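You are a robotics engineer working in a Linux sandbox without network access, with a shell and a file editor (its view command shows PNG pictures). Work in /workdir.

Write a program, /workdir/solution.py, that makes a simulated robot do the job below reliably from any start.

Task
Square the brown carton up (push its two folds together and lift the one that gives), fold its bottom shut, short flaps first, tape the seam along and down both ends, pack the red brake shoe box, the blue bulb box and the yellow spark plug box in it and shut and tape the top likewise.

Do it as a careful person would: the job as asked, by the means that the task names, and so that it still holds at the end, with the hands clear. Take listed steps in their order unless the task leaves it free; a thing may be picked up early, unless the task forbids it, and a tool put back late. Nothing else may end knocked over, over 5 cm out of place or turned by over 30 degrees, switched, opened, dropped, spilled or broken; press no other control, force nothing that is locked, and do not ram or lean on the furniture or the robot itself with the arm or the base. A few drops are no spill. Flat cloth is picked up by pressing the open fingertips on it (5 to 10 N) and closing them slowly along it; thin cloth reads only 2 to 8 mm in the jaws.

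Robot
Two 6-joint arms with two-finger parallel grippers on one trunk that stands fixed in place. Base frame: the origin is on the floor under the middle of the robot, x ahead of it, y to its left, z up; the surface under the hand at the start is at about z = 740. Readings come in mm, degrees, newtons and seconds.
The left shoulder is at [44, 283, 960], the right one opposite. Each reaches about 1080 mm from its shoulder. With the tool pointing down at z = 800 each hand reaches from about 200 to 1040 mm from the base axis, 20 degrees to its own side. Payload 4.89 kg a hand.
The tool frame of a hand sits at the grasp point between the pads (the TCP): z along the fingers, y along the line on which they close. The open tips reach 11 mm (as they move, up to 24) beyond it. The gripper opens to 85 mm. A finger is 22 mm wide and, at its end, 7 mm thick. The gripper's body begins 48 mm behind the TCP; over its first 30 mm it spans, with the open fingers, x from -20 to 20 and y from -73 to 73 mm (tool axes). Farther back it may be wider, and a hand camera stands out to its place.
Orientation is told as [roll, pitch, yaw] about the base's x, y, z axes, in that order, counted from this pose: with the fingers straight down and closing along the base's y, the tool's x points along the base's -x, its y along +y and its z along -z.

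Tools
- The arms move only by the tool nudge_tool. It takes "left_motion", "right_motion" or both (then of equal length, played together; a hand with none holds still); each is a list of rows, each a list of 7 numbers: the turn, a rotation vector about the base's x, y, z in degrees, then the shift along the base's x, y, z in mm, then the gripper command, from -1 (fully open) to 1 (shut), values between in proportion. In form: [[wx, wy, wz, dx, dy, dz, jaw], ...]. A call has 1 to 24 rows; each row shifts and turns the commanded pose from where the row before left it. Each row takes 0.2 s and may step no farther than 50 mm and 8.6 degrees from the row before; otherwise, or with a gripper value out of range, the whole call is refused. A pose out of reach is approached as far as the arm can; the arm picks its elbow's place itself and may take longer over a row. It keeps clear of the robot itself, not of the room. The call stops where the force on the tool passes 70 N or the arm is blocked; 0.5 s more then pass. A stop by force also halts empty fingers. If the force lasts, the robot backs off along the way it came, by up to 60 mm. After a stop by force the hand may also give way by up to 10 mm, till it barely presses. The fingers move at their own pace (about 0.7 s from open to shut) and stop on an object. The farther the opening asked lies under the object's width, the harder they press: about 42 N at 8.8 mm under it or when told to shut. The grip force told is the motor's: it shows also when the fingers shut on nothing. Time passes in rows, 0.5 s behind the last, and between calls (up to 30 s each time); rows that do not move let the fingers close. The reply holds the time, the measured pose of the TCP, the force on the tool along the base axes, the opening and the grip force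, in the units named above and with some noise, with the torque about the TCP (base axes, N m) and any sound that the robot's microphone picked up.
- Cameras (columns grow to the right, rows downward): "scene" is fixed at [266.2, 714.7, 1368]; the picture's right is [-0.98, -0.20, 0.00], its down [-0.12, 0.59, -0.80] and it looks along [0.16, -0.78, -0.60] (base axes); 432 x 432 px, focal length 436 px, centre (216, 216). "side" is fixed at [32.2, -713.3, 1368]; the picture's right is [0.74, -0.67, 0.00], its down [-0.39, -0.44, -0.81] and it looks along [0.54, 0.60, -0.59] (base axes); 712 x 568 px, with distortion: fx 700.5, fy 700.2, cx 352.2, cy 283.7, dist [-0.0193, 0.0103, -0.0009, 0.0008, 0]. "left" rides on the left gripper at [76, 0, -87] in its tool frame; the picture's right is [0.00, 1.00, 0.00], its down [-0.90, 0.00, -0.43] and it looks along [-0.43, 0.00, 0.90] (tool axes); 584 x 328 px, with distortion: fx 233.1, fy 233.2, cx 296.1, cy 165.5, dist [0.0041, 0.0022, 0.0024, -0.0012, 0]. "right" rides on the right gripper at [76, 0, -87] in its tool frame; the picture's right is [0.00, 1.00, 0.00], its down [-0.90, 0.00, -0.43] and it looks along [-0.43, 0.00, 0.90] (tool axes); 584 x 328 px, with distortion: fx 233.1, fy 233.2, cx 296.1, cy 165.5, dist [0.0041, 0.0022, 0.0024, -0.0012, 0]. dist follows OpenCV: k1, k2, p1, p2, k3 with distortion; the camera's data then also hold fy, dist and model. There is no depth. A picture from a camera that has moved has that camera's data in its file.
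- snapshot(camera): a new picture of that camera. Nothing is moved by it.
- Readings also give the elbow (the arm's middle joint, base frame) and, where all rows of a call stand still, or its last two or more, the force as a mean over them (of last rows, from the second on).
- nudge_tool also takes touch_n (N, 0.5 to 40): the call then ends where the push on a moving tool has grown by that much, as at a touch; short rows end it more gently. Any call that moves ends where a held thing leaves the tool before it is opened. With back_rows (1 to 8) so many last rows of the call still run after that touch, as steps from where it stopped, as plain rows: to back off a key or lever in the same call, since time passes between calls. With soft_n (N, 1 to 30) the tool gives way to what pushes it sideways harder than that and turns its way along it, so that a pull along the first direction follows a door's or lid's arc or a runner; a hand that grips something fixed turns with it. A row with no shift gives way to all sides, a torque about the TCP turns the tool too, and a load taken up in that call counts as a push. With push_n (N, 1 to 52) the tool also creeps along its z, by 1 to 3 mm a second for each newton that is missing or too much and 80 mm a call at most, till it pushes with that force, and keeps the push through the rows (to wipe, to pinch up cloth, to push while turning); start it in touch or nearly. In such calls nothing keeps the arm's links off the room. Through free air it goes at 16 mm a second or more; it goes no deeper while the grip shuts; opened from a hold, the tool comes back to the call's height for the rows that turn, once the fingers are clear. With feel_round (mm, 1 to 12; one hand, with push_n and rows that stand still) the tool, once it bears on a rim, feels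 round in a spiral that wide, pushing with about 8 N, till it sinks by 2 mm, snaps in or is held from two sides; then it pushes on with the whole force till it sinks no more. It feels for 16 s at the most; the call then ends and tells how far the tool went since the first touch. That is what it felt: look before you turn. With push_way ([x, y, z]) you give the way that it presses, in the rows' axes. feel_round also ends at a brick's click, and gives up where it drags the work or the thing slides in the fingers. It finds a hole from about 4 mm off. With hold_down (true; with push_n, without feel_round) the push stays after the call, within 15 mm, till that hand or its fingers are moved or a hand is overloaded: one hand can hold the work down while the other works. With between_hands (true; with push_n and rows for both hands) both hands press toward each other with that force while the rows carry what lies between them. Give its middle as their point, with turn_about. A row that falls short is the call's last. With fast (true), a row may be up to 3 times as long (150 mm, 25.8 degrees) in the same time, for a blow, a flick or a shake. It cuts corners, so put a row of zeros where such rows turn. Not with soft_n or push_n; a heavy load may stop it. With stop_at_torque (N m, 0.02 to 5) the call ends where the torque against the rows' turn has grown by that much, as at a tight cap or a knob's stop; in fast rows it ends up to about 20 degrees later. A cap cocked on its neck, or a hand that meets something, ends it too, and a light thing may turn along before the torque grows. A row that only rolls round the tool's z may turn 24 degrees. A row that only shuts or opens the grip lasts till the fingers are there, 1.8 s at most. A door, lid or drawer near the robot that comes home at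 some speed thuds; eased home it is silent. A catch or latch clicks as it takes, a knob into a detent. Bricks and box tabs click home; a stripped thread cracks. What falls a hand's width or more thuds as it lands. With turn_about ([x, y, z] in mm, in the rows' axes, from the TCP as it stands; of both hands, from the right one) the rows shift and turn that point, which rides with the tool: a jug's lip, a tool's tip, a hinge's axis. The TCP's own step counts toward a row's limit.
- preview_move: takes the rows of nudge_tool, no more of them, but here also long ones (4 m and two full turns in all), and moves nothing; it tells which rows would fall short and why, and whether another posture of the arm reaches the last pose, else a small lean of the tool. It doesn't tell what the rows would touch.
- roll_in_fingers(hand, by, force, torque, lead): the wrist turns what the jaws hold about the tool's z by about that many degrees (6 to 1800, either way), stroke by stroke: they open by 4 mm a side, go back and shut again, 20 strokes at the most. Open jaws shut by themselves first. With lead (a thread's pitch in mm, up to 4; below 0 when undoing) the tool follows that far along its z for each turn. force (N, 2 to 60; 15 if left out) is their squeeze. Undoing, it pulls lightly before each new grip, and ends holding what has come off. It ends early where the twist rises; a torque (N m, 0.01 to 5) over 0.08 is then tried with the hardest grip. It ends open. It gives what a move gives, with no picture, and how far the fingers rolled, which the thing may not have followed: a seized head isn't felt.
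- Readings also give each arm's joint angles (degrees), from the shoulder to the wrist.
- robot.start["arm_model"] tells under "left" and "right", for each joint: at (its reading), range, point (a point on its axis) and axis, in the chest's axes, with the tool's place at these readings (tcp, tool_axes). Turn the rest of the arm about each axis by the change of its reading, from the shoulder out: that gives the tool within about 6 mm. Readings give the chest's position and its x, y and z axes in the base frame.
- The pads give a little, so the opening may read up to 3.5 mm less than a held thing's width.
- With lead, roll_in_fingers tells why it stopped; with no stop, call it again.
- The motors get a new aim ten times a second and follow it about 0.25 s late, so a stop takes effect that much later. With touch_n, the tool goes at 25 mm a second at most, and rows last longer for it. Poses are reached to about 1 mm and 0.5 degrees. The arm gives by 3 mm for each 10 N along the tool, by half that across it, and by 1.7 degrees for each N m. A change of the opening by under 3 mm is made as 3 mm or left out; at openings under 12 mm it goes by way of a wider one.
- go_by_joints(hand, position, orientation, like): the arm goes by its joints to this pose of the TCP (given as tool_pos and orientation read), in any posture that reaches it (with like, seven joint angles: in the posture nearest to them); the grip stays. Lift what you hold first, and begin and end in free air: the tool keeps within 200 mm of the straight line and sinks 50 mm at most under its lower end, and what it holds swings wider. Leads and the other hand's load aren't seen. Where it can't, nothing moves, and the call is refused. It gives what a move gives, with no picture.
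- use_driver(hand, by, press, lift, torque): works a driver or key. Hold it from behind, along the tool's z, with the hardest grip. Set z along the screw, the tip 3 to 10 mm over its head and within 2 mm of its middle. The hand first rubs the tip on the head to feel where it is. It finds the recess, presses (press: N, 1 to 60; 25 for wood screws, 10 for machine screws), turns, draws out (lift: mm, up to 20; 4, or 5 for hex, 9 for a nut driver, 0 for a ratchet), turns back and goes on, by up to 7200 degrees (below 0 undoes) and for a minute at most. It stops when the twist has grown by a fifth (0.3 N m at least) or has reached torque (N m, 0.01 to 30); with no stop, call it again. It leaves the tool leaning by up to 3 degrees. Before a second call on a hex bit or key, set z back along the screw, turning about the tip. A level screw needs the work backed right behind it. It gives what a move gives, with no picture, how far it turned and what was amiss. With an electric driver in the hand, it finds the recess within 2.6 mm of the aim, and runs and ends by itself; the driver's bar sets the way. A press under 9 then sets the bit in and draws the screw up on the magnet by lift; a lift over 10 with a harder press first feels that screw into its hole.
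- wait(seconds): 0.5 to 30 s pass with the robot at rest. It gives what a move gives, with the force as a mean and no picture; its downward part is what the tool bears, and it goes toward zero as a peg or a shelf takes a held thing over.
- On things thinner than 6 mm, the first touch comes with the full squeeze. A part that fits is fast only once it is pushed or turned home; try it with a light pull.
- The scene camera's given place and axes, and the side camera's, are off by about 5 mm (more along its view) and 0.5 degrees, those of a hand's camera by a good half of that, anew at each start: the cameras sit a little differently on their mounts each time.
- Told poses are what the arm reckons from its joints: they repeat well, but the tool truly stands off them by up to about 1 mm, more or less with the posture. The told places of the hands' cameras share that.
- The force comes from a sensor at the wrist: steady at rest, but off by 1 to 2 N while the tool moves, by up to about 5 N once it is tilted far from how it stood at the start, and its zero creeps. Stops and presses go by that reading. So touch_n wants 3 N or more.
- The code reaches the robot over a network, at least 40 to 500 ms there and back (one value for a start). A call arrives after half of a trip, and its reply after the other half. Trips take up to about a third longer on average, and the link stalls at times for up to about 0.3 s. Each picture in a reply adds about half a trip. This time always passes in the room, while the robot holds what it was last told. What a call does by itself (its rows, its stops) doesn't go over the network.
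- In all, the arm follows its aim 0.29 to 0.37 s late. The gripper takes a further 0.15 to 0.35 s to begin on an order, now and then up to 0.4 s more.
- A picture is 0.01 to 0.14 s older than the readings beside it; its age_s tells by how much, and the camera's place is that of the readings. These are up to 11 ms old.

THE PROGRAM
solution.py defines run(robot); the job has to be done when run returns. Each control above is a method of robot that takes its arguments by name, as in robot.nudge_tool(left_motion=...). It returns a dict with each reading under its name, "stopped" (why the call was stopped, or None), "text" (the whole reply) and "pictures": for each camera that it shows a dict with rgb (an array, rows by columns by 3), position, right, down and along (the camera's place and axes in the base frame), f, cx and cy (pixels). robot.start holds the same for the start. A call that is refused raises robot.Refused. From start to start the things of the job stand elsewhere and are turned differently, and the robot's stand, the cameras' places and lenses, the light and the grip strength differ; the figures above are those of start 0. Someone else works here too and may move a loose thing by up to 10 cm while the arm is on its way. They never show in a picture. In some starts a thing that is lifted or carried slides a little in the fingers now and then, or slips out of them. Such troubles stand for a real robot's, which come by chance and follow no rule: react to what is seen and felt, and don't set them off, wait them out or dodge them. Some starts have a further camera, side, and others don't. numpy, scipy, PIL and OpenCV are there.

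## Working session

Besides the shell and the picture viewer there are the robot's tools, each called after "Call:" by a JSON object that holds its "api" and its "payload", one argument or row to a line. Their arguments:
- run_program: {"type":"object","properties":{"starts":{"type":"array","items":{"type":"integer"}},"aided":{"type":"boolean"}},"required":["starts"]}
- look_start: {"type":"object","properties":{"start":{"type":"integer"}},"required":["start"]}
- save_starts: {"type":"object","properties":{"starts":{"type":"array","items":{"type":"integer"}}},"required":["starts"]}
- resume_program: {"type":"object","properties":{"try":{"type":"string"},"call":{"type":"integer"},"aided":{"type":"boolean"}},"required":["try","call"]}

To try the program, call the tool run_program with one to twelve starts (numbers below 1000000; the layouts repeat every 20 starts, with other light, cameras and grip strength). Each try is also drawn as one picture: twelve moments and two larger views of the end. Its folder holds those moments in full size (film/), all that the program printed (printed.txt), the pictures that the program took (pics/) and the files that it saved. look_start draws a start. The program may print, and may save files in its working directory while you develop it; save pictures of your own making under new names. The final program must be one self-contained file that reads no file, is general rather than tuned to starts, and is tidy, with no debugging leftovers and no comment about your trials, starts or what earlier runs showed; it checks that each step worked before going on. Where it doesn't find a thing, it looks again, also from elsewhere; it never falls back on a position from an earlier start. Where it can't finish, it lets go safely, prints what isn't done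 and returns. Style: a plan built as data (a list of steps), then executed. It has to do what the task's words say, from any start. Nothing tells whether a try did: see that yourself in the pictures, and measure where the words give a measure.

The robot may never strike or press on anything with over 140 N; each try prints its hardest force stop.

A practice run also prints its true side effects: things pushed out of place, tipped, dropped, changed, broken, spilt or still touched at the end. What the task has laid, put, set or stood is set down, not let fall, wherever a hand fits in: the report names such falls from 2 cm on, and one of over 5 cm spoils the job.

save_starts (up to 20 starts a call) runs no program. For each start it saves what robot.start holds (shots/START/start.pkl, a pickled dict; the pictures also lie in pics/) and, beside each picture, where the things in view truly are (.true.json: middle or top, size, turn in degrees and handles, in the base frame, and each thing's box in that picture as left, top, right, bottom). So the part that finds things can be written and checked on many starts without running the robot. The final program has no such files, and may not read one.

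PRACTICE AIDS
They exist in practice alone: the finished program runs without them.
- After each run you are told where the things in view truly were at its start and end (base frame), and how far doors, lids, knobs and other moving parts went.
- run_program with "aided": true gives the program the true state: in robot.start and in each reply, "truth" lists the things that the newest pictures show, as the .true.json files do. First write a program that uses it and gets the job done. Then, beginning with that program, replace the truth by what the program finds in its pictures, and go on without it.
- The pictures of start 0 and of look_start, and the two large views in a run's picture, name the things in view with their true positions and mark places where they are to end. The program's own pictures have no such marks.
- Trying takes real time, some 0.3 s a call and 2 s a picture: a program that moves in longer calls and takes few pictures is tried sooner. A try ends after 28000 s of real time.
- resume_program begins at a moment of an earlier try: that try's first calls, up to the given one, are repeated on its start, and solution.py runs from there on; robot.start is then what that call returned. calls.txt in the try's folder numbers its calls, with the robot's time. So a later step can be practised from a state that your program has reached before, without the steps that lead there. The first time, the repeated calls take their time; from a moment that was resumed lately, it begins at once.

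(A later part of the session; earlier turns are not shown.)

Call:
{"api": "run_program", "payload": {
  "starts": [37,42],
  "aided": true
}}

```text
start 37: the program ran to its end; ended at 404 s after 176 calls; force stops 0; side effects: none; picture: runs/047_start37/film.png
truly, at the start (base frame, mm): brown carton middle [355.0, -119.0, 742.0], turned -89.0 degrees; red brake shoe box middle [442.0, 284.0, 776.0], turned -25.0 degrees; brown carton inside top [310.0, -120.0, 828.0], turned -89.0 degrees; blue bulb box middle [398.0, 206.0, 780.0], turned -29.0 degrees; yellow spark plug box middle [357.0, 131.0, 771.0], turned -32.0 degrees; brown carton back top flap middle [453.0, -286.0, 752.0], turned to 0.0 degrees (shut 90.0, open 0.0); brown carton right top flap middle [450.0, -321.0, 745.0], turned to -0.0 degrees (shut 90.0, open 0.0); carton leaflet middle [787.0, -106.0, 873.0], turned -71.0 degrees; brown carton back wall middle [359.0, -288.0, 752.0], turned to 178.0 degrees (shut 90.0, open 0.0); brown carton front top flap middle [449.0, -116.0, 742.0], turned to 0.0 degrees (shut 90.0, open 0.0); spares board middle [398.0, 206.0, 749.0], turned -29.0 degrees; brown carton right wall middle [360.0, -324.0, 745.0], turned to 2.0 degrees (shut 90.0, open 0.0); brown carton left top flap middle [444.0, -81.0, 749.0], turned to 0.0 degrees (shut 90.0, open 0.0); brown carton left wall middle [354.0, -84.0, 749.0], turned to 2.0 degrees (shut 90.0, open 0.0); water tub middle [766.0, 300.0, 767.0], turned -90.0 degrees; red tape gun middle [373.0, -560.0, 769.0], turned -1.0 degrees
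truly, at the end (base frame, mm): brown carton middle [523.0, -181.0, 742.0], turned -73.0 degrees; red brake shoe box middle [442.0, 284.0, 776.0], turned -25.0 degrees; yellow spark plug box middle [357.0, 131.0, 771.0], turned -32.0 degrees; brown carton right top flap middle [644.0, -272.0, 828.0], turned to -0.0 degrees (shut 90.0, open 0.0); brown carton left wall middle [488.0, -64.0, 829.0], turned to 90.1 degrees (shut 90.0, open 0.0); brown carton left top flap middle [575.0, -38.0, 829.0], turned to -0.0 degrees (shut 90.0, open 0.0); brown carton right wall middle [558.0, -298.0, 829.0], turned to 90.1 degrees (shut 90.0, open 0.0); brown carton back top flap middle [613.0, -154.0, 915.0], turned to 0.1 degrees (shut 90.0, open 0.0); brown carton back wall middle [523.0, -181.0, 915.0], turned to 89.9 degrees (shut 90.0, open 0.0); brown carton left bottom flap middle [402.0, -90.0, 829.0], turned to -0.0 degrees (shut 90.0, open 0.0); brown carton right bottom flap middle [472.0, -323.0, 828.0], turned to -0.0 degrees (shut 90.0, open 0.0); brown carton back bottom flap middle [433.0, -208.0, 915.0], turned to 0.1 degrees (shut 90.0, open 0.0); carton leaflet middle [787.0, -106.0, 873.0], turned -71.0 degrees; brown carton front top flap middle [613.0, -154.0, 742.0], turned to 0.0 degrees (shut 90.0, open 0.0); spares board middle [398.0, 206.0, 749.0], turned -29.0 degrees; brown carton front bottom flap middle [434.0, -208.0, 743.0], turned to 1.1 degrees (shut 90.0, open 0.0)
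truly, parts that move: brown carton back top flap turns from 90 (shut) to 0 (open) degrees: 0 at the start, 0 to 0.1 on the way, 0.1 at the end; brown carton right top flap turns from 90 (shut) to 0 (open) degrees: -0 at the start, -0 to -0 on the way, -0 at the end; brown carton back wall turns from 90 (shut) to 0 (open) degrees: 178 at the start, 45 to 178 on the way, 89.9 at the end; brown carton front top flap turns from 90 (shut) to 0 (open) degrees: 0 at the start, 0 to 0.1 on the way, 0 at the end; brown carton right wall turns from 90 (shut) to 0 (open) degrees: 2 at the start, 2 to 135 on the way, 90.1 at the end; brown carton left top flap turns from 90 (shut) to 0 (open) degrees: 0 at the start, 0 to 0 on the way, -0 at the end; brown carton left wall turns from 90 (shut) to 0 (open) degrees: 2 at the start, 2 to 135 on the way, 90.1 at the end; brown carton back bottom flap turns from 90 (shut) to 0 (open) degrees: 0 at the start, 0 to 0.1 on the way, 0.1 at the end
[58 146s] TROUBLE stand (0,) the carton does not stay put
[95 224s] TROUBLE stand (0,) the carton does not stay put
[132 304s] TROUBLE stand (0,) the carton does not stay put
[170 383s] TROUBLE stand (0,) the carton does not stay put
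[176 403s] GAVE UP at 2

start 42: the program ran to its end; ended at 1914 s after 956 calls; force stops 0; side effects: none; picture: runs/047_start42/film.png
truly, at the start (base frame, mm): brown carton middle [583.0, -195.0, 742.0], turned -66.0 degrees; red brake shoe box middle [582.0, 99.0, 776.0], turned 121.0 degrees; brown carton inside top [543.0, -213.0, 828.0], turned -66.0 degrees; blue bulb box middle [662.0, 141.0, 780.0], turned 118.0 degrees; yellow spark plug box middle [738.0, 180.0, 771.0], turned 114.0 degrees; spares board middle [662.0, 141.0, 749.0], turned 118.0 degrees; brown carton back bottom flap middle [568.0, -388.0, 752.0], turned to 0.0 degrees (shut 90.0, open 0.0); brown carton back wall middle [654.0, -350.0, 752.0], turned to 178.0 degrees (shut 90.0, open 0.0); brown carton right bottom flap middle [586.0, -419.0, 745.0], turned to -0.0 degrees (shut 90.0, open 0.0); brown carton back top flap middle [739.0, -311.0, 752.0], turned to 0.0 degrees (shut 90.0, open 0.0); red tape gun middle [667.0, -613.0, 769.0], turned 0.0 degrees; brown carton left top flap middle [651.0, -126.0, 749.0], turned to 0.0 degrees (shut 90.0, open 0.0); brown carton front bottom flap middle [498.0, -234.0, 742.0], turned to 0.0 degrees (shut 90.0, open 0.0); brown carton left bottom flap middle [487.0, -200.0, 749.0], turned to 0.0 degrees (shut 90.0, open 0.0); brown carton left wall middle [569.0, -163.0, 749.0], turned to 2.0 degrees (shut 90.0, open 0.0); brown carton front top flap middle [669.0, -156.0, 742.0], turned to 0.0 degrees (shut 90.0, open 0.0)
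truly, at the end (base frame, mm): brown carton middle [599.0, -190.0, 792.0], turned -159.0 degrees; brown carton left top flap middle [640.0, -83.0, 839.0], turned to 90.0 degrees (shut 90.0, open 0.0); red tape gun middle [687.0, -612.0, 769.0], turned 0.0 degrees; brown carton back top flap middle [549.0, -70.0, 843.0], turned to 90.3 degrees (shut 90.0, open 0.0); brown carton front top flap middle [583.0, -150.0, 843.0], turned to 90.3 degrees (shut 90.0, open 0.0); brown carton left wall middle [680.0, -66.0, 792.0], turned to 88.7 degrees (shut 90.0, open 0.0); brown carton right top flap middle [492.0, -137.0, 839.0], turned to 90.0 degrees (shut 90.0, open 0.0); brown carton back wall middle [533.0, -29.0, 792.0], turned to 91.3 degrees (shut 90.0, open 0.0); brown carton right wall middle [452.0, -153.0, 792.0], turned to 88.7 degrees (shut 90.0, open 0.0); spares board middle [662.0, 141.0, 749.0], turned 118.0 degrees; yellow duster middle [859.0, -793.0, 762.0], its own corners [[918.0, -770.0, 745.0], [965.0, -834.0, 757.0], [809.0, -735.0, 783.0], [854.0, -703.0, 741.0]], 20% lying open
truly, parts that move: brown carton back bottom flap turns from 90 (shut) to 0 (open) degrees: 0 at the start, 0 to 90.3 on the way, 90 at the end; brown carton back wall turns from 90 (shut) to 0 (open) degrees: 178 at the start, 45 to 178 on the way, 91.3 at the end; brown carton right bottom flap turns from 90 (shut) to 0 (open) degrees: -0 at the start, -0 to 148.9 on the way, 89.8 at the end; brown carton back top flap turns from 90 (shut) to 0 (open) degrees: 0 at the start, 0 to 90.3 on the way, 90.3 at the end; brown carton left top flap turns from 90 (shut) to 0 (open) degrees: 0 at the start, 0 to 120.7 on the way, 90 at the end; brown carton front bottom flap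 turns from 90 (shut) to 0 (open) degrees: 0 at the start, 0 to 90.3 on the way, 90 at the end; brown carton left bottom flap turns from 90 (shut) to 0 (open) degrees: 0 at the start, 0 to 150.3 on the way, 89.8 at the end; brown carton left wall turns from 90 (shut) to 0 (open) degrees: 2 at the start, 2 to 135 on the way, 88.7 at the end
[177 403s] TROUBLE tape (0,) a move was stopped: a pose was out of reach
[269 570s] TROUBLE tape (0,) a move was stopped: a pose was out of reach
[360 738s] TROUBLE tape (0,) a move was stopped: a pose was out of reach
[701 1417s] TROUBLE tape (1,) a move was stopped: a pose was out of reach
[782 1574s] TROUBLE tape (1,) a move was stopped: a pose was out of reach
[862 1728s] TROUBLE tape (1,) a move was stopped: a pose was out of reach
[941 1880s] TROUBLE tape (1,) a move was stopped: a pose was out of reach
[956 1913s] GAVE UP at 12
```

```bash
cd /workdir; head -40 runs/047_start37/log.txt | cut -c1-200; echo; sed -n 1,120p runs/047_start42/log.txt | cut -c1-220
```

```text
[0 0s] == 0 look over the table wall 0 {}
[19 44s]   fit carton (3,0,[0,0,0,0,0,0,0,0]) (355, -119, -89) q0.96 n112404 err [-0.2, 0.4] -0.2
[19 44s]   fit tape gun () (277, -574, 0) q0.81 n7729 err [-3.1, 2.3] 0.7
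[19 44s]   fit red box (18.0,False) (444, 287, 153) q0.67 n3064 err [1.9, 2.7] -1.6
[19 44s]   fit red box (18.0,True) (445, 283, 155) q0.67 n2911 err [2.7, -1.3] -0.4
[19 44s]   fit red box (0,False) (446, 295, 155) q0.62 n2691 err [3.7, 11.0] -0.4
[19 44s]   fit red box (0,True) (446, 292, 155) q0.73 n2986 err [3.5, 7.8] -0.3
[19 44s]   fit blue box (18.0,False) (400, 208, 151) q0.72 n2372 err [1.5, 1.8] -0.1
[19 44s]   fit blue box (18.0,True) (399, 207, 151) q0.74 n2389 err [1.4, 1.5] 0.1
[19 44s]   fit blue box (0,False) (398, 216, 153) q0.58 n1858 err [0.2, 9.9] 2.4
[19 44s]   fit blue box (0,True) (398, 215, 154) q0.60 n1897 err [0.4, 8.7] 2.8
[19 44s]   fit yellow box (18.0,False) (358, 133, 147) q0.64 n2480 err [0.9, 2.4] -1.1
[19 44s]   fit yellow box (18.0,True) (358, 133, 147) q0.65 n2485 err [0.9, 2.1] -1.2
[19 44s]   fit yellow box (0,False) (357, 139, 143) q0.42 n1542 err [-0.3, 7.9] -5.5
[19 44s]   fit yellow box (0,True) (357, 139, 144) q0.43 n1565 err [-0.1, 8.2] -3.8
[19 44s]   fit leaflet () (788, -105, 19) q0.61 n127143 
[20 44s] s0 [355.0, -119.0, 742.0] -89.0 0  
[20 44s] == 1 square the carton up wall 78 {'nudge_tool': 50, 'snapshot': 24}
[25 66s]   fit carton (3,0,[0,0,0,0,0,0,0,0]) (355, -119, -89) q0.63 n44579 err [0.1, -0.1] -0.4
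[29 76s]    OFF {'left': [14.4, 2.4], 'right': [14.7, 2.3]} {'left': [40.0, 27.0, 0.0, 122.0, 148.0, 92.0, -49.0], 'right': [-25.0, 8.0, 0.0, 156.0, 165.0, 92.0, -116.0]} None
[29 76s] squeeze [47.7, 48.5]
[39 109s] s1 [523.0, -181.0, 742.0] -73.0 0  bw90 lw90 rw90 bbf0 lbf0 rbf0 fbf1 btf0 ltf0 rtf0
[39 109s] == 2 stand it bottom up wall 205 {'nudge_tool': 138, 'snapshot': 40, 'wait': 10}
[39 109s] carry (502, -205, -83) -90 -> (405, -118, -129) -90.0 45.0 room [20.6]
[44 126s]   fit carton (90,-90,[0,0,0,0,0,0,0,0]) (529, -184, -75) q0.74 n80940 err [5.7, -2.5] -1.5
[49 134s]   fit carton (90,-90,[0,0,0,0,0,0,0,0]) (561, -167, -69) q0.68 n73630 err [38.2, 14.4] 3.6
[53 139s]   fit carton (90,-90,[0,0,0,0,0,0,0,0]) (601, -148, -68) q0.61 n65343 err [78.4, 32.7] 5.1
[58 146s]   fit carton (90,-90,[0,0,0,0,0,0,0,0]) (686, -153, -86) q0.49 n55225 err [163.3, 28.5] -13.0
[58 146s] TROUBLE stand (0,) the carton does not stay put
[59 146s] t58 [523.0, -181.0, 742.0] -73.0 0  bw90 lw90 rw90 bbf0 lbf0 rbf0 btf0 ltf0 rtf0 ftf0
[62 158s]   touch left 0.0 [0.8, 0.2, 0.4] 
[64 166s]   touch right 0.0 [-1.4, -2.5, 1.8] 
[64 166s] carry (686, -153, -86) -90 -> (405, -118, -129) -90.0 45.0 room [3.2]
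[69 173s]   fit carton (90,-90,[0,0,0,0,0,0,0,0]) (732, -141, -86) q0.23 n24573 err [208.9, 40.1] -12.6
[80 202s]   fit carton (90,-90,[0,0,0,0,0,0,0,0]) (524, -183, 106) q0.89 n69941 err [0.9, -1.7] -0.6
[85 211s]   fit carton (90,-90,[0,0,0,0,0,0,0,0]) (558, -167, -69) q0.69 n74490 err [35.2, 14.1] 3.6
[91 219s]   fit carton (90,-90,[0,0,0,0,0,0,0,0]) (600, -150, -68) q0.62 n66133 err [76.6, 31.2] 4.8
[95 224s]   fit carton (90,-90,[0,0,0,0,0,0,0,0]) (644, -135, -68) q0.51 n54897 err [121.3, 46.1] 4.6
[95 224s] TROUBLE stand (0,) the carton does not stay put
[96 224s] t95 [523.0, -181.0, 742.0] -73.0 0  bw90 lw90 rw90 bbf0 lbf0 rbf0 btf0 ltf0 rtf0 ftf0

[0 0s] == 0 look over the table wall 0 {}
[18 41s]   fit carton (3,0,[0,0,0,0,0,0,0,0]) (584, -196, -65) q0.92 n128780 err [1.5, -1.1] 0.5
[18 41s]   fit tape gun () (573, -631, 0) q0.77 n9404 err [-0.3, -1.2] -0.2
[18 41s]   fit red box (18.0,False) (585, 100, 121) q0.67 n9716 err [3.3, 0.9] 0.0
[18 41s]   fit red box (18.0,True) (580, 95, 123) q0.70 n9118 err [-2.2, -4.1] 2.2
[18 41s]   fit red box (0,False) (588, 99, 122) q0.60 n8450 err [6.1, 0.2] 0.9
[18 41s]   fit red box (0,True) (584, 98, 124) q0.70 n8574 err [2.2, -0.6] 2.9
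[18 41s]   fit blue box (18.0,False) (665, 141, 117) q0.72 n6223 err [2.7, -0.4] -1.2
[18 41s]   fit blue box (18.0,True) (664, 140, 118) q0.73 n6254 err [2.3, -0.8] -0.4
[18 41s]   fit blue box (0,False) (673, 143, 117) q0.64 n5253 err [10.8, 2.2] -0.7
[18 41s]   fit blue box (0,True) (673, 143, 117) q0.65 n5331 err [10.7, 2.1] -0.7
[18 41s]   fit yellow box (18.0,False) (738, 179, 116) q0.58 n2724 err [0.3, -0.8] 1.9
[18 41s]   fit yellow box (18.0,True) (738, 179, 116) q0.58 n2731 err [-0.0, -1.0] 1.9
[18 41s]   fit yellow box (0,False) (751, 191, 119) q0.51 n2243 err [12.9, 11.2] 5.3
[18 41s]   fit yellow box (0,True) (751, 188, 120) q0.51 n2279 err [12.9, 8.3] 6.1
[18 41s]   fit leaflet () (1087, -161, -6) q0.64 n35083 
[19 41s] s0 [583.0, -195.0, 742.0] -66.0 0  
[19 41s] == 1 square the carton up wall 81 {'nudge_tool': 50, 'snapshot': 25}
[23 62s]   fit carton (3,0,[0,0,0,0,0,0,0,0]) (584, -195, -67) q0.59 n43188 err [0.6, -0.3] -0.7
[27 71s]    OFF {'left': [13.7, 2.4], 'right': [15.7, 2.1]} {'left': [35.0, 43.0, 0.0, 89.0, 130.0, 91.0, -31.0], 'right': [-16.0, 38.0, 0.0, 100.0, 139.0, 92.0, -130.0]} None
[27 71s] squeeze [46.3, 43.6]
[37 104s] s1 [618.0, -244.0, 742.0] -60.0 0  bw90 lw90 rw90 bbf0 lbf0 rbf0 fbf1 btf0 ltf0 rtf0
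[37 104s] == 2 stand it bottom up wall 249 {'nudge_tool': 129, 'snapshot': 60, 'wait': 10}
[37 104s] carry (608, -280, -67) -90 -> (608, -280, -67) -90.0 45.0 room [14.8]
[43 146s]   fit carton (90,-90,[0,0,0,0,0,0,0,0]) (620, -246, 120) q0.69 n77730 err [0.6, -1.0] -0.2
[48 152s]   fit carton (90,-90,[0,0,0,0,0,0,0,0]) (617, -244, 120) q0.62 n69235 err [-1.5, 0.8] 0.2
[51 159s] squeeze [23.6, 22.9]
[57 169s]   fit carton (90,-180,[0,0,0,0,0,0,0,0]) (609, -280, -67) q0.66 n73867 err [-1.0, -0.2] -0.4
[57 169s] carry (609, -280, -67) -180.0 -> (564, -105, -160) 0.0 30.0 room [68.5]
[61 178s]   fit carton (90,-180,[0,0,0,0,0,0,0,0]) (610, -277, -69) q0.63 n66063 err [0.8, 2.0] -1.7
[64 185s] squeeze [22.7, 23.2]
[71 198s]   fit carton (90,-180,[0,0,0,0,0,0,0,0]) (563, -101, -159) q0.67 n69450 err [-1.0, 1.7] 0.3
[72 198s] s2 [534.0, -21.0, 876.0] -159.0 90  bw92 lw88 rw88 bbf0 lbf0 rbf0 fbf1 ltf0 rtf0 ftf0
[72 198s] == 3 fold the short bottom flaps wall 397 {'nudge_tool': 244, 'snapshot': 86, 'wait': 14}
[77 207s]   fit carton (90,-180,[0,0,0,0,0,0,0,0]) (563, -101, -158) q0.67 n51852 err [-0.1, 1.6] 0.7
[86 232s]   fit carton (90,-180,[88,88,0,0,0,0,0,0]) (564, -103, -158) q0.83 n83787 err [0.7, 0.1] -0.4
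[86 232s]   fit carton (90,-180,[0,88,0,0,0,0,0,0]) (565, -103, 22) q0.77 n81181 err [1.1, 0.3] -0.3
[86 232s]   fit carton (90,-180,[88,0,0,0,0,0,0,0]) (565, -103, -158) q0.77 n81175 err [1.1, 0.4] -0.3
[87 232s] s3 [531.0, -22.0, 876.0] -158.0 90  bw90 lw90 rw90 bbf0 lbf90 rbf89 fbf1 btf0 ltf0 rtf0 ftf0
[87 232s] == 4 fold the long bottom flaps wall 476 {'nudge_tool': 293, 'snapshot': 99, 'wait': 29}
[92 244s]   fit carton (90,-180,[88,88,0,0,0,0,0,0]) (560, -105, -158) q0.81 n68909 err [nan, nan] -0.4
[102 268s]   fit carton (90,-180,[88,88,53,53,0,0,0,0]) (561, -104, -158) q0.92 n64247 err [-2.5, -1.3] -0.4
[102 268s]   fit carton (90,-180,[88,88,0,53,0,0,0,0]) (560, -105, 22) q0.76 n60646 err [-3.7, -1.5] -0.2
[102 268s]   fit carton (90,-180,[88,88,53,0,0,0,0,0]) (560, -105, -157) q0.76 n60640 err [-3.9, -2.2] 1.0
[103 268s] s4 [532.0, -22.0, 876.0] -158.0 90  bw90 lw90 rw90 bbf52 lbf90 rbf89 fbf52 btf0 ltf0 rtf0 ftf0
[103 268s] == 5 tape the bottom wall 558 {'nudge_tool': 346, 'snapshot': 111, 'wait': 44}
[106 274s]   fit carton (90,-180,[88,88,53,53,0,0,0,0]) (561, -104, -157) q0.92 n57640 err [nan, nan] 0.8
[106 274s]   fit carton (90,-180,[90,90,90,90,0,0,0,0]) (553, -108, 22) q0.93 n53292 err [nan, nan] -0.5
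[113 289s] held [-0.6, -0.2, -2.1]
[116 292s]   fit carton (90,-180,[90,90,90,90,0,0,0,0]) (560, -99, -155) q0.90 n118280 err [-1.5, 0.2] -0.4
[119 300s]   fit tape gun () (574, -629, 0) q0.81 n10603 err [-0.2, 1.0] 0.1
[121 305s]   touch right 0.0 [-1.7, 0.3, -0.4] 
[123 307s] gun in hand [0.0, 0.0] [1.4, -89.2] true [0.1, -0.9, -0.0] w 22.0
[125 310s] gun in hand [-1.1, -0.4] [1.4, -89.2] true [-1.0, -1.8, -0.7] w 22.0
[127 316s] gun in hand [-1.8, -0.7] [1.4, -89.2] true [-1.8, -1.6, -0.3] w 22.0
[131 323s]   touch right 23.1 [-0.6, -0.6, -5.8] stopped in row 9 (right hand): the force on the tool changed
[141 337s] rolled [-134.0, 1.0, -40.0] [-134.0, 1.0, -5.0] 3
[145 345s]   touch right 24.1 [-1.4, -0.8, -4.7] stopped in row 8 (right hand): the force on the tool changed
[164 380s] held [0.2, 0.8, -2.4]
[166 384s] rolled [-101.0, 0.0, 15.0] [119.0, 1.0, 15.0] 12
[170 393s]   touch right 22.1 [-2.9, -1.4, -6.0] stopped in row 9 (right hand): the force on the tool changed
[176 402s] rolled [134.0, -2.0, -23.0] [134.0, -2.0, -57.0] 3
[177 403s]    OFF {'right': [0.0, 0.0]} {'right': [-40.0, -17.0, 0.0, 144.0, 54.0, 45.0, -50.0]} a pose was out of reach
[177 403s] TROUBLE tape (0,) a move was stopped: a pose was out of reach
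[178 403s] t177 [528.0, -20.0, 876.0] -155.0 90  bw92 lw88 rw88 bbf90 lbf90 rbf90 fbf90 btf2 ltf0 ftf0
[182 411s]   touch left 0.0 [1.0, -0.1, -0.6] 
[183 416s]   touch right 0.0 [-1.5, -0.4, -5.7] 
[184 417s] heard snap
[188 424s] gun in hand [-3.1, -1.2] [1.4, -89.2] true [-3.6, -3.0, -0.4] w 22.0
[190 430s]   touch right 11.5 [-1.5, 0.2, -3.1] stopped in row 9 (right hand): the force on the tool changed
[193 434s]   fit tape gun () (576, -628, 0) q0.82 n10420 err [0.6, 0.6] 0.7
[196 437s]   fit carton (90,-180,[90,90,90,90,0,0,0,0]) (558, -104, -155) q0.89 n21977 err [-3.7, -4.6] 0.3
[196 437s]   fit carton (90,-180,[90,90,53,53,0,0,0,0]) (552, -105, -155) q0.74 n21974 err [-9.7, -6.1] 0.3
[203 452s] held [0.2, 0.4, -2.2]
[207 458s]   fit carton (90,-180,[90,90,90,90,0,0,0,0]) (560, -101, -155) q0.87 n112820 err [-1.7, -1.3] -0.2
[210 465s]   fit tape gun () (576, -628, 0) q0.81 n10635 err [0.0, 0.0] 0.6
[212 470s]   touch right 0.0 [-1.9, 0.1, 0.5] 
[214 472s] gun in hand [-0.0, -0.0] [2.2, -86.4] true [0.3, -1.5, 0.7] w 22.0
[216 475s] gun in hand [-3.5, -1.4] [2.2, -86.4] true [-3.2, -1.9, 0.8] w 22.0
[218 481s] gun in hand [-3.8, -1.5] [2.2, -86.4] true [-3.3, -2.5, 0.4] w 22.0
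[222 489s]   touch right 23.8 [-0.7, -0.6, -4.7] stopped in row 9 (right hand): the force on the tool changed
[232 502s] rolled [-135.0, -0.0, -40.0] [-135.0, 0.0, -4.0] 3
[236 511s]   touch right 23.7 [-1.5, -0.5, -5.4] stopped in row 8 (right hand): the force on the tool changed
[255 546s] held [0.2, 1.2, -2.4]
[257 550s] rolled [-99.0, 1.0, 16.0] [120.0, 1.0, 16.0] 12
[261 559s]   touch right 21.4 [-1.4, -0.3, -5.8] stopped in row 10 (right hand): the force on the tool change
[268 569s] rolled [133.0, 1.0, -23.0] [133.0, 1.0, -57.0] 3
[269 570s]    OFF {'right': [0.0, 0.0]} {'right': [-42.0, -18.0, 0.0, 144.0, 54.0, 45.0, -50.0]} a pose was out of reach
[269 570s] TROUBLE tape (0,) a move was stopped: a pose was out of reach
[270 570s] t269 [530.0, -21.0, 876.0] -155.0 90  bw92 lw88 rw88 bbf90 lbf90 rbf90 fbf90 btf2 ltf0 ftf-1
[274 578s]   touch left 0.0 [0.5, 0.2, -0.6] 
[275 583s]   touch right 0.0 [-1.3, -0.7, -6.3] 
[276 584s] heard snap
[279 590s] gun in hand [-5.3, -2.1] [2.2, -86.4] true [-4.8, -3.6, 0.3] w 22.0
[281 595s]   touch right 12.4 [-0.3, 0.2, -3.3] stopped in row 9 (right hand): the force on the tool changed
[284 599s]   fit tape gun () (578, -628, -1) q0.82 n10241 err [0.9, 0.3] 0.3
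[287 603s]   fit carton (90,-180,[90,90,90,90,0,0,0,0]) (559, -105, -154) q0.89 n21664 err [-4.5, -4.6] 0.5
[287 603s]   fit carton (90,-180,[90,90,53,53,0,0,0,0]) (554, -105, -155) q0.74 n21661 err [-8.9, -5.4] 0.4
[294 618s] held [0.3, 0.6, -2.0]
[297 622s]   fit carton (90,-180,[90,90,90,90,0,0,0,0]) (561, -102, 25) q0.86 n113056 err [-2.4, -1.1] -0.0
[300 630s]   fit tape gun () (578, -628, -1) q0.82 n10696 err [0.6, -0.2] 0.2
[302 636s]   touch right 0.0 [-1.1, 1.1, 0.6] 
[304 637s] gun in hand [0.0, 0.0] [0.7, -90.6] true [0.0, -1.7, -0.7] w 22.0
[306 641s] gun in hand [-0.4, -0.1] [0.7, -90.6] true [-1.1, -1.8, -0.7] w 22.0
[309 648s] gun in hand [-6.3, -6.8] [0.7, -90.6] true [-5.8, -5.3, -1.4] w 22.0
[313 656s]   touch right 23.6 [0.5, -0.3, -5.4] stopped in row 9 (right hand): the force on the tool changed
[323 670s] rolled [-136.0, 1.0, -39.0] [-136.0, 1.0, -3.0] 3
[327 678s]   touch right 21.8 [-1.3, -0.7, -4.5] stopped in row 9 (right hand): the force on the tool changed
[347 715s] held [0.5, 0.1, -2.3]
[349 719s] rolled [-100.0, 0.0, 13.0] [124.0, -0.0, 11.0] 12
[353 728s]   touch right 17.9 [-2.6, -1.2, -5.8] stopped in row 11 (right hand): the force on the tool change
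[359 737s] rolled [130.0, -1.0, -24.0] [130.0, -0.0, -58.0] 3
[360 738s]    OFF {'right': [0.0, 0.0]} {'right': [-42.0, -20.0, 0.0, 145.0, 54.0, 43.0, -49.0]} a pose was out of reach
[360 738s] TROUBLE tape (0,) a move was stopped: a pose was out of reach
[361 738s] t360 [530.0, -22.0, 876.0] -155.0 90  bw92 lw88 rw88 bbf90 lbf90 rbf90 fbf90 btf3 ltf0 ftf-2
[365 745s]   touch left 0.0 [0.8, 0.2, -0.1] 
[366 750s]   touch right 0.0 [-1.5, -0.4, -6.3] 
[367 752s] heard snap
[370 757s] gun in hand [-7.8, -3.1] [0.7, -90.6] true [-7.6, -6.7, -1.9] w 22.0
[372 763s]   touch right 10.5 [-0.9, 0.1, -3.4] stopped in row 10 (right hand): the force on the tool change
```

View /workdir/runs/047_start37/film.png

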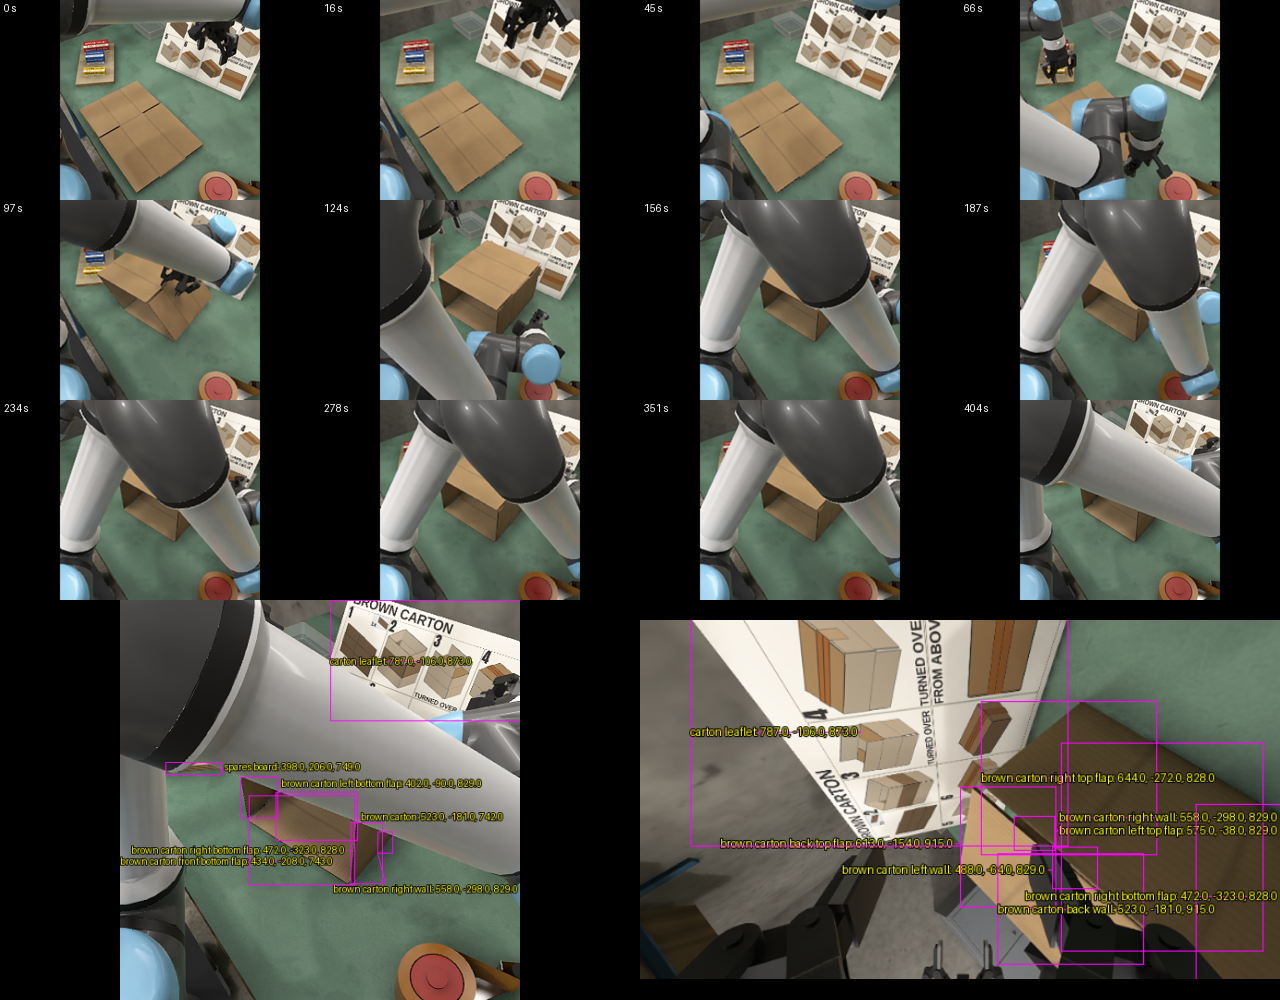

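```bash
cd /workdir; grep "==" runs/047_start42/log.txt runs/047_start37/log.txt | cut -c1-200; ls runs/047_start42/pics | wc -l; ls runs/047_start42/pics | head; head -30 runs/047_start42/calls.txt; ls -la --time-style=full-iso runs/047_start37/log.txt runs/047_start42/log.txt runs/047_start37/c003l.png runs/047_start42/c003l.png; uptime
```

```text
runs/047_start42/log.txt:[0 0s] == 0 look over the table wall 0 {}
runs/047_start42/log.txt:[19 41s] == 1 square the carton up wall 81 {'nudge_tool': 50, 'snapshot': 25}
runs/047_start42/log.txt:[37 104s] == 2 stand it bottom up wall 249 {'nudge_tool': 129, 'snapshot': 60, 'wait': 10}
runs/047_start42/log.txt:[72 198s] == 3 fold the short bottom flaps wall 397 {'nudge_tool': 244, 'snapshot': 86, 'wait': 14}
runs/047_start42/log.txt:[87 232s] == 4 fold the long bottom flaps wall 476 {'nudge_tool': 293, 'snapshot': 99, 'wait': 29}
runs/047_start42/log.txt:[103 268s] == 5 tape the bottom wall 558 {'nudge_tool': 346, 'snapshot': 111, 'wait': 44}
runs/047_start42/log.txt:[465 930s] == 6 stand it upright wall 2535 {'nudge_tool': 2147, 'snapshot': 210, 'wait': 109}
runs/047_start42/log.txt:[523 1047s] == 7 pack the red brake shoe box wall 2778 {'nudge_tool': 2337, 'snapshot': 243, 'wait': 116}
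runs/047_start42/log.txt:[545 1094s] == 8 pack the blue bulb box wall 2878 {'nudge_tool': 2417, 'snapshot': 261, 'wait': 116}
runs/047_start42/log.txt:[571 1143s] == 9 pack the yellow spark plug box wall 2990 {'nudge_tool': 2504, 'snapshot': 283, 'wait': 116}
runs/047_start42/log.txt:[596 1194s] == 10 fold the short top flaps wall 3100 {'nudge_tool': 2590, 'snapshot': 306, 'wait': 116}
runs/047_start42/log.txt:[613 1234s] == 11 fold the long top flaps wall 3184 {'nudge_tool': 2645, 'snapshot': 319, 'wait': 130}
runs/047_start42/log.txt:[636 1292s] == 12 tape the top wall 3310 {'nudge_tool': 2747, 'snapshot': 331, 'wait': 139}
runs/047_start37/log.txt:[0 0s] == 0 look over the table wall 0 {}
runs/047_start37/log.txt:[20 44s] == 1 square the carton up wall 78 {'nudge_tool': 50, 'snapshot': 24}
runs/047_start37/log.txt:[39 109s] == 2 stand it bottom up wall 205 {'nudge_tool': 138, 'snapshot': 40, 'wait': 10}
364
000_left.json
000_left.png
000_right.json
000_right.png
000_scene.json
000_scene.png
000_side.json
000_side.png
004_left.json
004_left.png
1 2.5 s nudge_tool
2 5.2 s nudge_tool
3 5.6 s snapshot
4 6.1 s snapshot
5 10.5 s nudge_tool
6 14.7 s nudge_tool
7 15.1 s snapshot
8 15.6 s snapshot
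9 21.7 s nudge_tool
10 24.3 s nudge_tool
11 30.2 s nudge_tool
12 32.4 s nudge_tool
13 32.8 s snapshot
14 33.4 s snapshot
15 37.4 s nudge_tool
16 41.2 s nudge_tool
17 41.6 s snapshot
18 42.2 s snapshot
19 49.2 s snapshot
20 58.7 s nudge_tool
21 62.4 s nudge_tool
22 62.7 s snapshot
23 63.3 s snapshot
24 64.9 s nudge_tool
25 67.3 s nudge_tool
26 68.7 s wait
27 71.3 s nudge_tool
28 77.2 s nudge_tool
29 83.0 s nudge_tool
30 84.4 s nudge_tool
-rw-r--r-- 1 agent agent 287452 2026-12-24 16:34:13.450916194 +0000 runs/047_start37/c003l.png
-rw-r--r-- 1 agent agent   5169 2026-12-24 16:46:05.674884209 +0000 runs/047_start37/log.txt
-rw-r--r-- 1 agent agent 294268 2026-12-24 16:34:11.238916294 +0000 runs/047_start42/c003l.png
-rw-r--r-- 1 agent agent  24984 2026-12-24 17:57:39.178691393 +0000 runs/047_start42/log.txt
 18:00:45 up  8:07,  0 users,  load average: 0.15, 0.07, 0.01
```

```bash
cd /workdir; sed -n 121,260p runs/047_start42/log.txt | cut -c1-200
```

```text
[375 767s]   fit tape gun () (582, -628, -1) q0.81 n9906 err [0.4, 1.0] 0.2
[378 770s]   fit carton (90,-180,[90,90,90,90,0,0,0,0]) (561, -104, -155) q0.89 n21304 err [-3.5, -4.0] 0.5
[378 770s]   fit carton (90,-180,[90,90,53,53,0,0,0,0]) (555, -106, -154) q0.73 n21302 err [-8.8, -5.0] 0.5
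[385 785s] held [-0.1, 0.2, -2.0]
[388 790s]   fit carton (90,-180,[90,90,90,90,0,0,0,0]) (562, -102, -155) q0.90 n117751 err [-2.0, -1.6] -0.2
[391 797s]   fit tape gun () (582, -628, -1) q0.81 n10636 err [0.0, 0.7] 0.3
[393 802s]   touch right 0.0 [-1.1, 0.3, -0.2] 
[395 804s] gun in hand [0.0, -0.0] [1.7, -86.4] true [0.2, -0.8, 0.3] w 22.0
[397 808s] gun in hand [0.5, -0.2] [1.7, -86.4] true [0.3, -1.4, 0.2] w 22.0
[400 815s] gun in hand [-0.6, -0.3] [1.7, -86.4] true [-0.3, -1.3, 0.7] w 22.0
[404 823s]   touch right 22.8 [-0.1, -0.8, -6.0] stopped in row 9 (right hand): the force on the tool changed
[413 835s] rolled [-135.0, 1.0, -39.0] [-134.0, 1.0, -4.0] 3
[417 843s]   touch right 27.0 [-1.2, -0.9, -4.7] stopped in row 7 (right hand): the force on the tool changed
[436 878s] held [-0.5, 0.5, -2.0]
[438 882s] rolled [-102.0, 1.0, 18.0] [119.0, 1.0, 18.0] 12
[442 891s]   touch right 23.5 [-1.7, -1.1, -6.0] stopped in row 9 (right hand): the force on the tool changed
[449 901s] rolled [135.0, -2.0, -25.0] [135.0, -2.0, -57.0] 3
[450 904s] heard snap
[455 914s] gun in hand [-3.5, -5.7] [1.7, -86.4] true [-2.5, -4.6, -0.8] w 22.0
[457 919s]   touch right 12.1 [0.4, -0.3, -1.8] stopped in row 9 (right hand): the force on the tool changed
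[460 923s]   fit tape gun () (582, -628, -1) q0.82 n10261 err [1.9, 1.5] 0.4
[464 930s]   fit carton (90,-180,[90,90,90,90,0,0,0,0]) (563, -100, 25) q0.95 n46164 err [-1.6, 1.0] -0.5
[464 930s] tape seen [1.0, 1.0, 1.0]
[465 930s] s5 [530.0, -21.0, 876.0] -154.0 90  bw92 lw88 rw88 bbf90 lbf90 rbf90 fbf90 btf2 ltf0 rtf0 ftf-1
[465 930s] == 6 stand it upright wall 2535 {'nudge_tool': 2147, 'snapshot': 210, 'wait': 109}
[465 930s] carry (563, -100, -155) -180.0 -> (608, -280, -67) -90 45.0 room [37.3]
[470 943s]   fit carton (90,-180,[90,90,90,90,0,0,0,0]) (562, -99, -154) q0.79 n62236 err [-2.6, 2.4] -0.0
[473 950s] squeeze [20.5, 21.4]
[480 964s]   fit carton (90,90,[90,90,90,90,0,0,0,0]) (607, -280, -66) q0.77 n60851 err [-2.6, -1.2] 0.3
[480 964s] carry (607, -280, -66) 90.0 -> (608, -280, -67) 0 0.0 room [68.2]
[484 973s]   fit carton (90,90,[90,90,90,90,0,0,0,0]) (607, -278, -66) q0.67 n60414 err [-3.2, 0.2] -0.3
[487 980s] squeeze [21.8, 20.9]
[493 989s]   fit carton (90,90,[90,90,90,90,0,0,0,0]) (608, -278, -67) q0.67 n60586 err [-3.3, -0.4] -0.1
[493 989s] carry (608, -278, -67) 90.0 -> (608, -280, -67) -90.0 45.0 room [16.8]
[497 998s]   fit carton (90,90,[90,90,90,90,0,0,0,0]) (607, -277, -67) q0.55 n48129 err [-3.8, 0.8] 0.2
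[500 1005s] squeeze [22.8, 22.1]
[506 1015s]   fit carton (90,0,[90,90,90,90,0,0,0,0]) (604, -279, -67) q0.57 n50036 err [-3.7, 0.0] 0.2
[506 1015s] carry (604, -279, -67) 0.0 -> (564, -105, -160) 0.0 15.0 room [22.8]
[512 1027s]   fit carton (90,0,[90,90,90,90,0,0,0,0]) (606, -280, -69) q0.52 n40769 err [-2.3, -0.5] -2.4
[515 1034s] squeeze [21.9, 22.5]
[522 1047s]   fit carton (90,0,[90,90,90,90,0,0,0,0]) (563, -111, -162) q0.54 n42037 err [-3.3, -1.1] -2.6
[523 1047s] s6 [599.0, -190.0, 792.0] -159.0 90  bw92 lw88 rw88 bbf90 lbf90 rbf90 fbf90 btf1 ltf0 rtf0
[523 1047s] == 7 pack the red brake shoe box wall 2778 {'nudge_tool': 2337, 'snapshot': 243, 'wait': 116}
[526 1055s]   fit red box (18.0,False) (583, 99, 120) q0.77 n6915 err [2.4, -0.1] 0.5
[528 1060s]   touch left 0.0 [0.5, 0.5, 0.4] 
[530 1062s] box in hand [-1.7, -0.5, -0.5] [20148.36, 0.7] [19994.03, 0.7] w 56.1 ('true', [-1.4, -0.3, -0.5], 0)
[532 1065s] box in hand [0.1, 0.3, -0.0] [21980.18, 0.78] [21939.87, 0.78] w 56.1 ('true', [-2.0, 0.3, 0.2], 0)
[537 1073s]   fit carton (90,0,[90,90,90,90,0,0,0,0]) (566, -110, -158) q0.58 n63595 err [0.2, -0.1] 0.5
[538 1073s] box in hand [-2.9, -0.1, -1.5] [21821.06, 0.75] [21243.18, 0.76] w 56.1 ('true', [-1.4, -0.1, 0.5], 0)
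[541 1088s]   touch left 9.7 [0.5, 0.3, -1.5] stopped in row 10 (left hand): the force on the tool changed
[544 1094s]   fit red box (7.0,False) (621, -99, -103) q0.49 n2075 err [2.2, -1.2] 0.0
[545 1094s] s7 [599.0, -190.0, 792.0] -159.0 90  bw92 lw88 rw88 bbf90 lbf90 rbf90 fbf90 btf1 ltf0 rtf0 ftf1
[545 1094s] == 8 pack the blue bulb box wall 2878 {'nudge_tool': 2417, 'snapshot': 261, 'wait': 116}
[549 1101s]   fit blue box (18.0,False) (664, 140, -62) q0.81 n4072 err [2.2, -0.8] -0.5
[551 1106s]   touch left 0.0 [0.7, 0.3, 0.6] 
[553 1108s] box in hand [0.3, -0.2, 1.5] [11358.27, 0.75] [11234.63, 0.73] w 43.7 ('true', [-0.6, 0.0, -0.5], 0)
[555 1112s] box in hand [2.3, 0.2, 2.7] [11434.3, 0.78] [11234.7, 0.73] w 43.7 ('true', [-1.1, -0.7, -0.9], 0)
[560 1118s]   fit carton (90,0,[90,90,90,90,0,0,0,0]) (561, -100, -154) q0.62 n64502 err [-5.0, 9.3] 5.0
[563 1122s]   fit carton (90,0,[90,90,90,90,0,0,0,0]) (562, -102, -154) q0.60 n61442 err [-3.7, 7.2] 4.9
[564 1122s] box in hand [3.0, 0.8, 2.5] [11441.43, 0.77] [11280.42, 0.73] w 43.7 ('true', [-1.9, -0.1, -0.7], 0)
[567 1138s]   touch left 9.4 [0.8, 0.1, 0.8] stopped in row 10 (left hand): the force on the tool changed
[570 1143s]   fit blue box (7.0,False) (519, -147, -27) q0.77 n1804 err [2.9, -1.2] 0.0
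[571 1143s] s8 [599.0, -190.0, 792.0] -159.0 90  bw92 lw88 rw88 bbf90 lbf90 rbf90 fbf90 btf1 ltf0 rtf0 ftf1
[571 1143s] == 9 pack the yellow spark plug box wall 2990 {'nudge_tool': 2504, 'snapshot': 283, 'wait': 116}
[574 1149s]   fit yellow box (18.0,False) (740, 179, 114) q0.79 n2321 err [1.8, -1.2] 0.4
[576 1154s]   touch left 0.0 [0.8, 0.6, 0.4] 
[578 1157s] box in hand [1.4, -0.2, 3.9] [5300.0, 0.69] [5118.07, 0.63] w 27.9 ('true', [-2.3, -0.7, -0.8], 0)
[580 1160s] box in hand [0.6, -1.5, 3.5] [5279.22, 0.69] [5102.82, 0.63] w 27.9 ('true', [-1.8, -0.3, -0.0], 0)
[585 1169s]   fit carton (90,0,[90,90,90,90,0,0,0,0]) (564, -107, -159) q0.68 n77381 err [-1.6, 2.3] -0.1
[588 1172s]   fit carton (90,0,[90,90,90,90,0,0,0,0]) (564, -107, -159) q0.67 n76376 err [-1.7, 2.3] -0.0
[589 1172s] box in hand [-3.1, 3.1, -2.7] [5799.91, 0.69] [5381.83, 0.67] w 27.9 ('true', [-3.0, 0.2, -0.3], 0)
[592 1188s]   touch left 9.6 [1.1, 0.2, 1.3] stopped in row 10 (left hand): the force on the tool changed
[595 1194s]   fit yellow box (7.0,False) (557, -78, 61) q0.58 n828 err [4.4, -0.5] -0.8
[596 1194s] s9 [599.0, -190.0, 792.0] -159.0 90  bw92 lw88 rw88 bbf90 lbf90 rbf90 fbf90 btf1 ltf0 rtf0 ftf1
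[596 1194s] == 10 fold the short top flaps wall 3100 {'nudge_tool': 2590, 'snapshot': 306, 'wait': 116}
[603 1209s]   fit carton (90,0,[90,90,90,90,0,0,0,0]) (567, -107, -160) q0.61 n45195 err [1.2, 3.0] -0.7
[612 1234s]   fit carton (90,0,[90,90,90,90,71,71,0,0]) (567, -107, -159) q0.75 n61172 err [1.0, 2.3] -0.3
[612 1234s]   fit carton (90,0,[90,90,90,90,0,71,0,0]) (567, -107, 21) q0.70 n61150 err [1.0, 2.5] -0.2
[612 1234s]   fit carton (90,0,[90,90,90,90,71,0,0,0]) (567, -107, -159) q0.70 n61138 err [0.9, 2.6] -0.3
[613 1234s] s10 [599.0, -190.0, 792.0] -159.0 90  bw92 lw88 rw88 bbf90 lbf90 rbf90 fbf90 btf1 ltf71 rtf70 ftf1
[613 1234s] == 11 fold the long top flaps wall 3184 {'nudge_tool': 2645, 'snapshot': 319, 'wait': 130}
[617 1246s]   fit carton (90,0,[90,90,90,90,71,71,0,0]) (562, -112, -159) q0.78 n62138 err [nan, nan] -0.4
[635 1292s]   fit carton (90,0,[90,90,90,90,71,71,53,53]) (562, -110, -159) q0.88 n57866 err [nan, nan] -0.3
[635 1292s]   fit carton (90,0,[90,90,90,90,71,71,0,53]) (562, -112, -159) q0.71 n53669 err [nan, nan] -0.4
[635 1292s]   fit carton (90,0,[90,90,90,90,71,71,53,0]) (562, -110, 21) q0.71 n53676 err [nan, nan] -0.4
[636 1292s] s11 [598.0, -190.0, 792.0] -159.0 90  bw92 lw88 rw88 bbf90 lbf90 rbf90 fbf90 btf52 ltf88 rtf88 ftf52
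[636 1292s] == 12 tape the top wall 3310 {'nudge_tool': 2747, 'snapshot': 331, 'wait': 139}
[640 1300s]   fit carton (90,0,[90,90,90,90,71,71,53,53]) (564, -109, 21) q0.85 n52248 err [-1.4, 0.7] 0.0
[640 1300s]   fit carton (90,0,[90,90,90,90,90,90,90,90]) (555, -113, 21) q0.90 n49181 err [-10.2, -3.2] -0.2
[647 1316s] held [-0.1, 0.6, -4.4]
[651 1319s]   fit carton (90,0,[90,90,90,90,90,90,90,90]) (563, -110, -159) q0.90 n119490 err [-2.1, -0.2] -0.0
[653 1326s]   fit tape gun () (581, -628, -1) q0.82 n10683 err [1.0, 1.2] 0.3
[655 1331s]   touch right 0.0 [-2.3, 0.5, 1.2] 
[657 1334s] gun in hand [0.0, -0.0] [1.8, -84.9] true [-0.2, -1.2, 1.2] w 22.0
[659 1337s] gun in hand [-0.8, -0.3] [1.8, -84.9] true [-1.5, -1.6, 1.5] w 22.0
[663 1346s] gun in hand [-1.3, -0.5] [1.8, -84.9] true [-1.3, -2.2, 1.3] w 22.0
[667 1354s]   touch right 23.5 [0.6, 0.1, -5.3] stopped in row 9 (right hand): the force on the tool changed
[676 1367s] rolled [-135.0, -1.0, -38.0] [-134.0, -1.0, -4.0] 4
[680 1375s]   touch right 22.1 [-1.6, -0.5, -4.5] stopped in row 9 (right hand): the force on the tool changed
[698 1410s] held [-0.7, 0.9, -5.6]
[700 1414s] rolled [-99.0, 0.0, 13.0] [117.0, 1.0, 13.0] 12
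[701 1417s]    OFF {'right': [0.0, 0.0]} {'right': [-39.0, -16.0, 0.0, 147.0, 59.0, 42.0, -44.0]} a pose was out of reach
[701 1417s] TROUBLE tape (1,) a move was stopped: a pose was out of reach
[702 1417s] t701 [598.0, -190.0, 792.0] -159.0 90 old bw91 lw89 rw89 bbf90 lbf90 rbf90 fbf90 btf90 ltf90 rtf90 ftf90
[706 1428s]   touch left 0.0 [1.4, 0.6, -0.3] 
[707 1434s] heard snap
[708 1436s]   touch right 0.0 [-1.4, -0.3, -5.5] 
[712 1443s] gun in hand [-1.4, -0.6] [1.8, -84.9] true [-1.9, -2.5, 0.7] w 22.0
[714 1448s]   touch right 13.7 [-0.8, 0.5, -2.5] stopped in row 9 (right hand): the force on the tool changed
[717 1452s]   fit tape gun () (585, -629, 0) q0.82 n10370 err [0.3, 0.6] 0.0
[720 1456s]   fit carton (90,0,[90,90,90,90,90,90,90,90]) (564, -109, -159) q0.90 n20586 err [-1.3, 0.3] -0.5
[720 1456s]   fit carton (90,0,[90,90,90,90,90,90,53,53]) (561, -109, -159) q0.73 n20583 err [-5.0, 0.3] -0.5
[727 1471s] held [-0.9, -0.3, -4.5]
[731 1476s]   fit carton (90,0,[90,90,90,90,90,90,90,90]) (564, -109, 22) q0.86 n113721 err [-1.7, 0.6] 0.9
[734 1484s]   fit tape gun () (585, -629, 0) q0.82 n10655 err [0.1, 0.1] 0.0
[736 1489s]   touch right 0.0 [-1.5, 0.8, 0.9] 
[738 1491s] gun in hand [-0.0, -0.0] [1.6, -87.8] true [0.0, -1.2, 0.4] w 22.0
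[740 1494s] gun in hand [0.0, -0.0] [1.6, -87.8] true [-0.6, -1.6, 0.3] w 22.0
[743 1501s] gun in hand [-1.0, -0.4] [1.6, -87.8] true [-0.7, -1.9, -0.0] w 22.0
[747 1510s]   touch right 20.8 [-0.1, -0.2, -4.4] stopped in row 9 (right hand): the force on the tool changed
[756 1522s] rolled [-134.0, -0.0, -39.0] [-134.0, -1.0, -4.0] 4
[760 1531s]   touch right 22.0 [-1.4, -0.7, -4.5] stopped in row 9 (right hand): the force on the tool changed
[779 1566s] held [0.4, 1.0, -4.6]
[781 1570s] rolled [-100.0, 0.0, 13.0] [118.0, -1.0, 13.0] 12
[782 1574s]    OFF {'right': [0.0, 0.0]} {'right': [-39.0, -15.0, 0.0, 147.0, 61.0, 43.0, -45.0]} a pose was out of reach
[782 1574s] TROUBLE tape (1,) a move was stopped: a pose was out of reach
[783 1574s] t782 [598.0, -190.0, 792.0] -159.0 90 old bw91 lw89 rw89 bbf90 lbf90 rbf90 fbf90 btf90 ltf90 rtf90 ftf90
[787 1584s]   touch left 0.0 [1.3, 0.1, -0.2] 
[788 1590s] heard snap
[789 1591s]   touch right 0.0 [-1.4, -0.4, -5.1] 
[792 1598s] gun in hand [-1.1, -0.5] [1.6, -87.8] true [-1.5, -2.0, 0.2] w 22.0
[794 1604s]   touch right 12.5 [-0.2, 1.0, -1.7] stopped in row 9 (right hand): the force on the tool changed
[797 1608s]   fit tape gun () (587, -630, 0) q0.82 n10459 err [-0.4, 0.3] 0.4
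[800 1611s]   fit carton (90,0,[90,90,90,90,90,90,90,90]) (564, -110, -159) q0.90 n20545 err [-1.8, -0.1] -0.3
[800 1611s]   fit carton (90,0,[90,90,90,90,90,90,53,53]) (556, -111, -159) q0.71 n20541 err [-10.5, -1.9] -0.3
[807 1626s] held [-0.0, 1.0, -4.5]
[810 1630s]   fit carton (90,0,[90,90,90,90,90,90,90,90]) (563, -109, 22) q0.86 n113863 err [-2.6, 0.0] 0.8
[812 1636s]   fit tape gun () (588, -630, 1) q0.81 n10573 err [-0.1, 0.4] 0.5
[814 1641s]   touch right 0.0 [-1.4, 0.4, 1.3] 
[816 1644s] gun in hand [0.0, 0.0] [1.6, -86.4] true [-0.1, -1.5, 0.6] w 22.0
```

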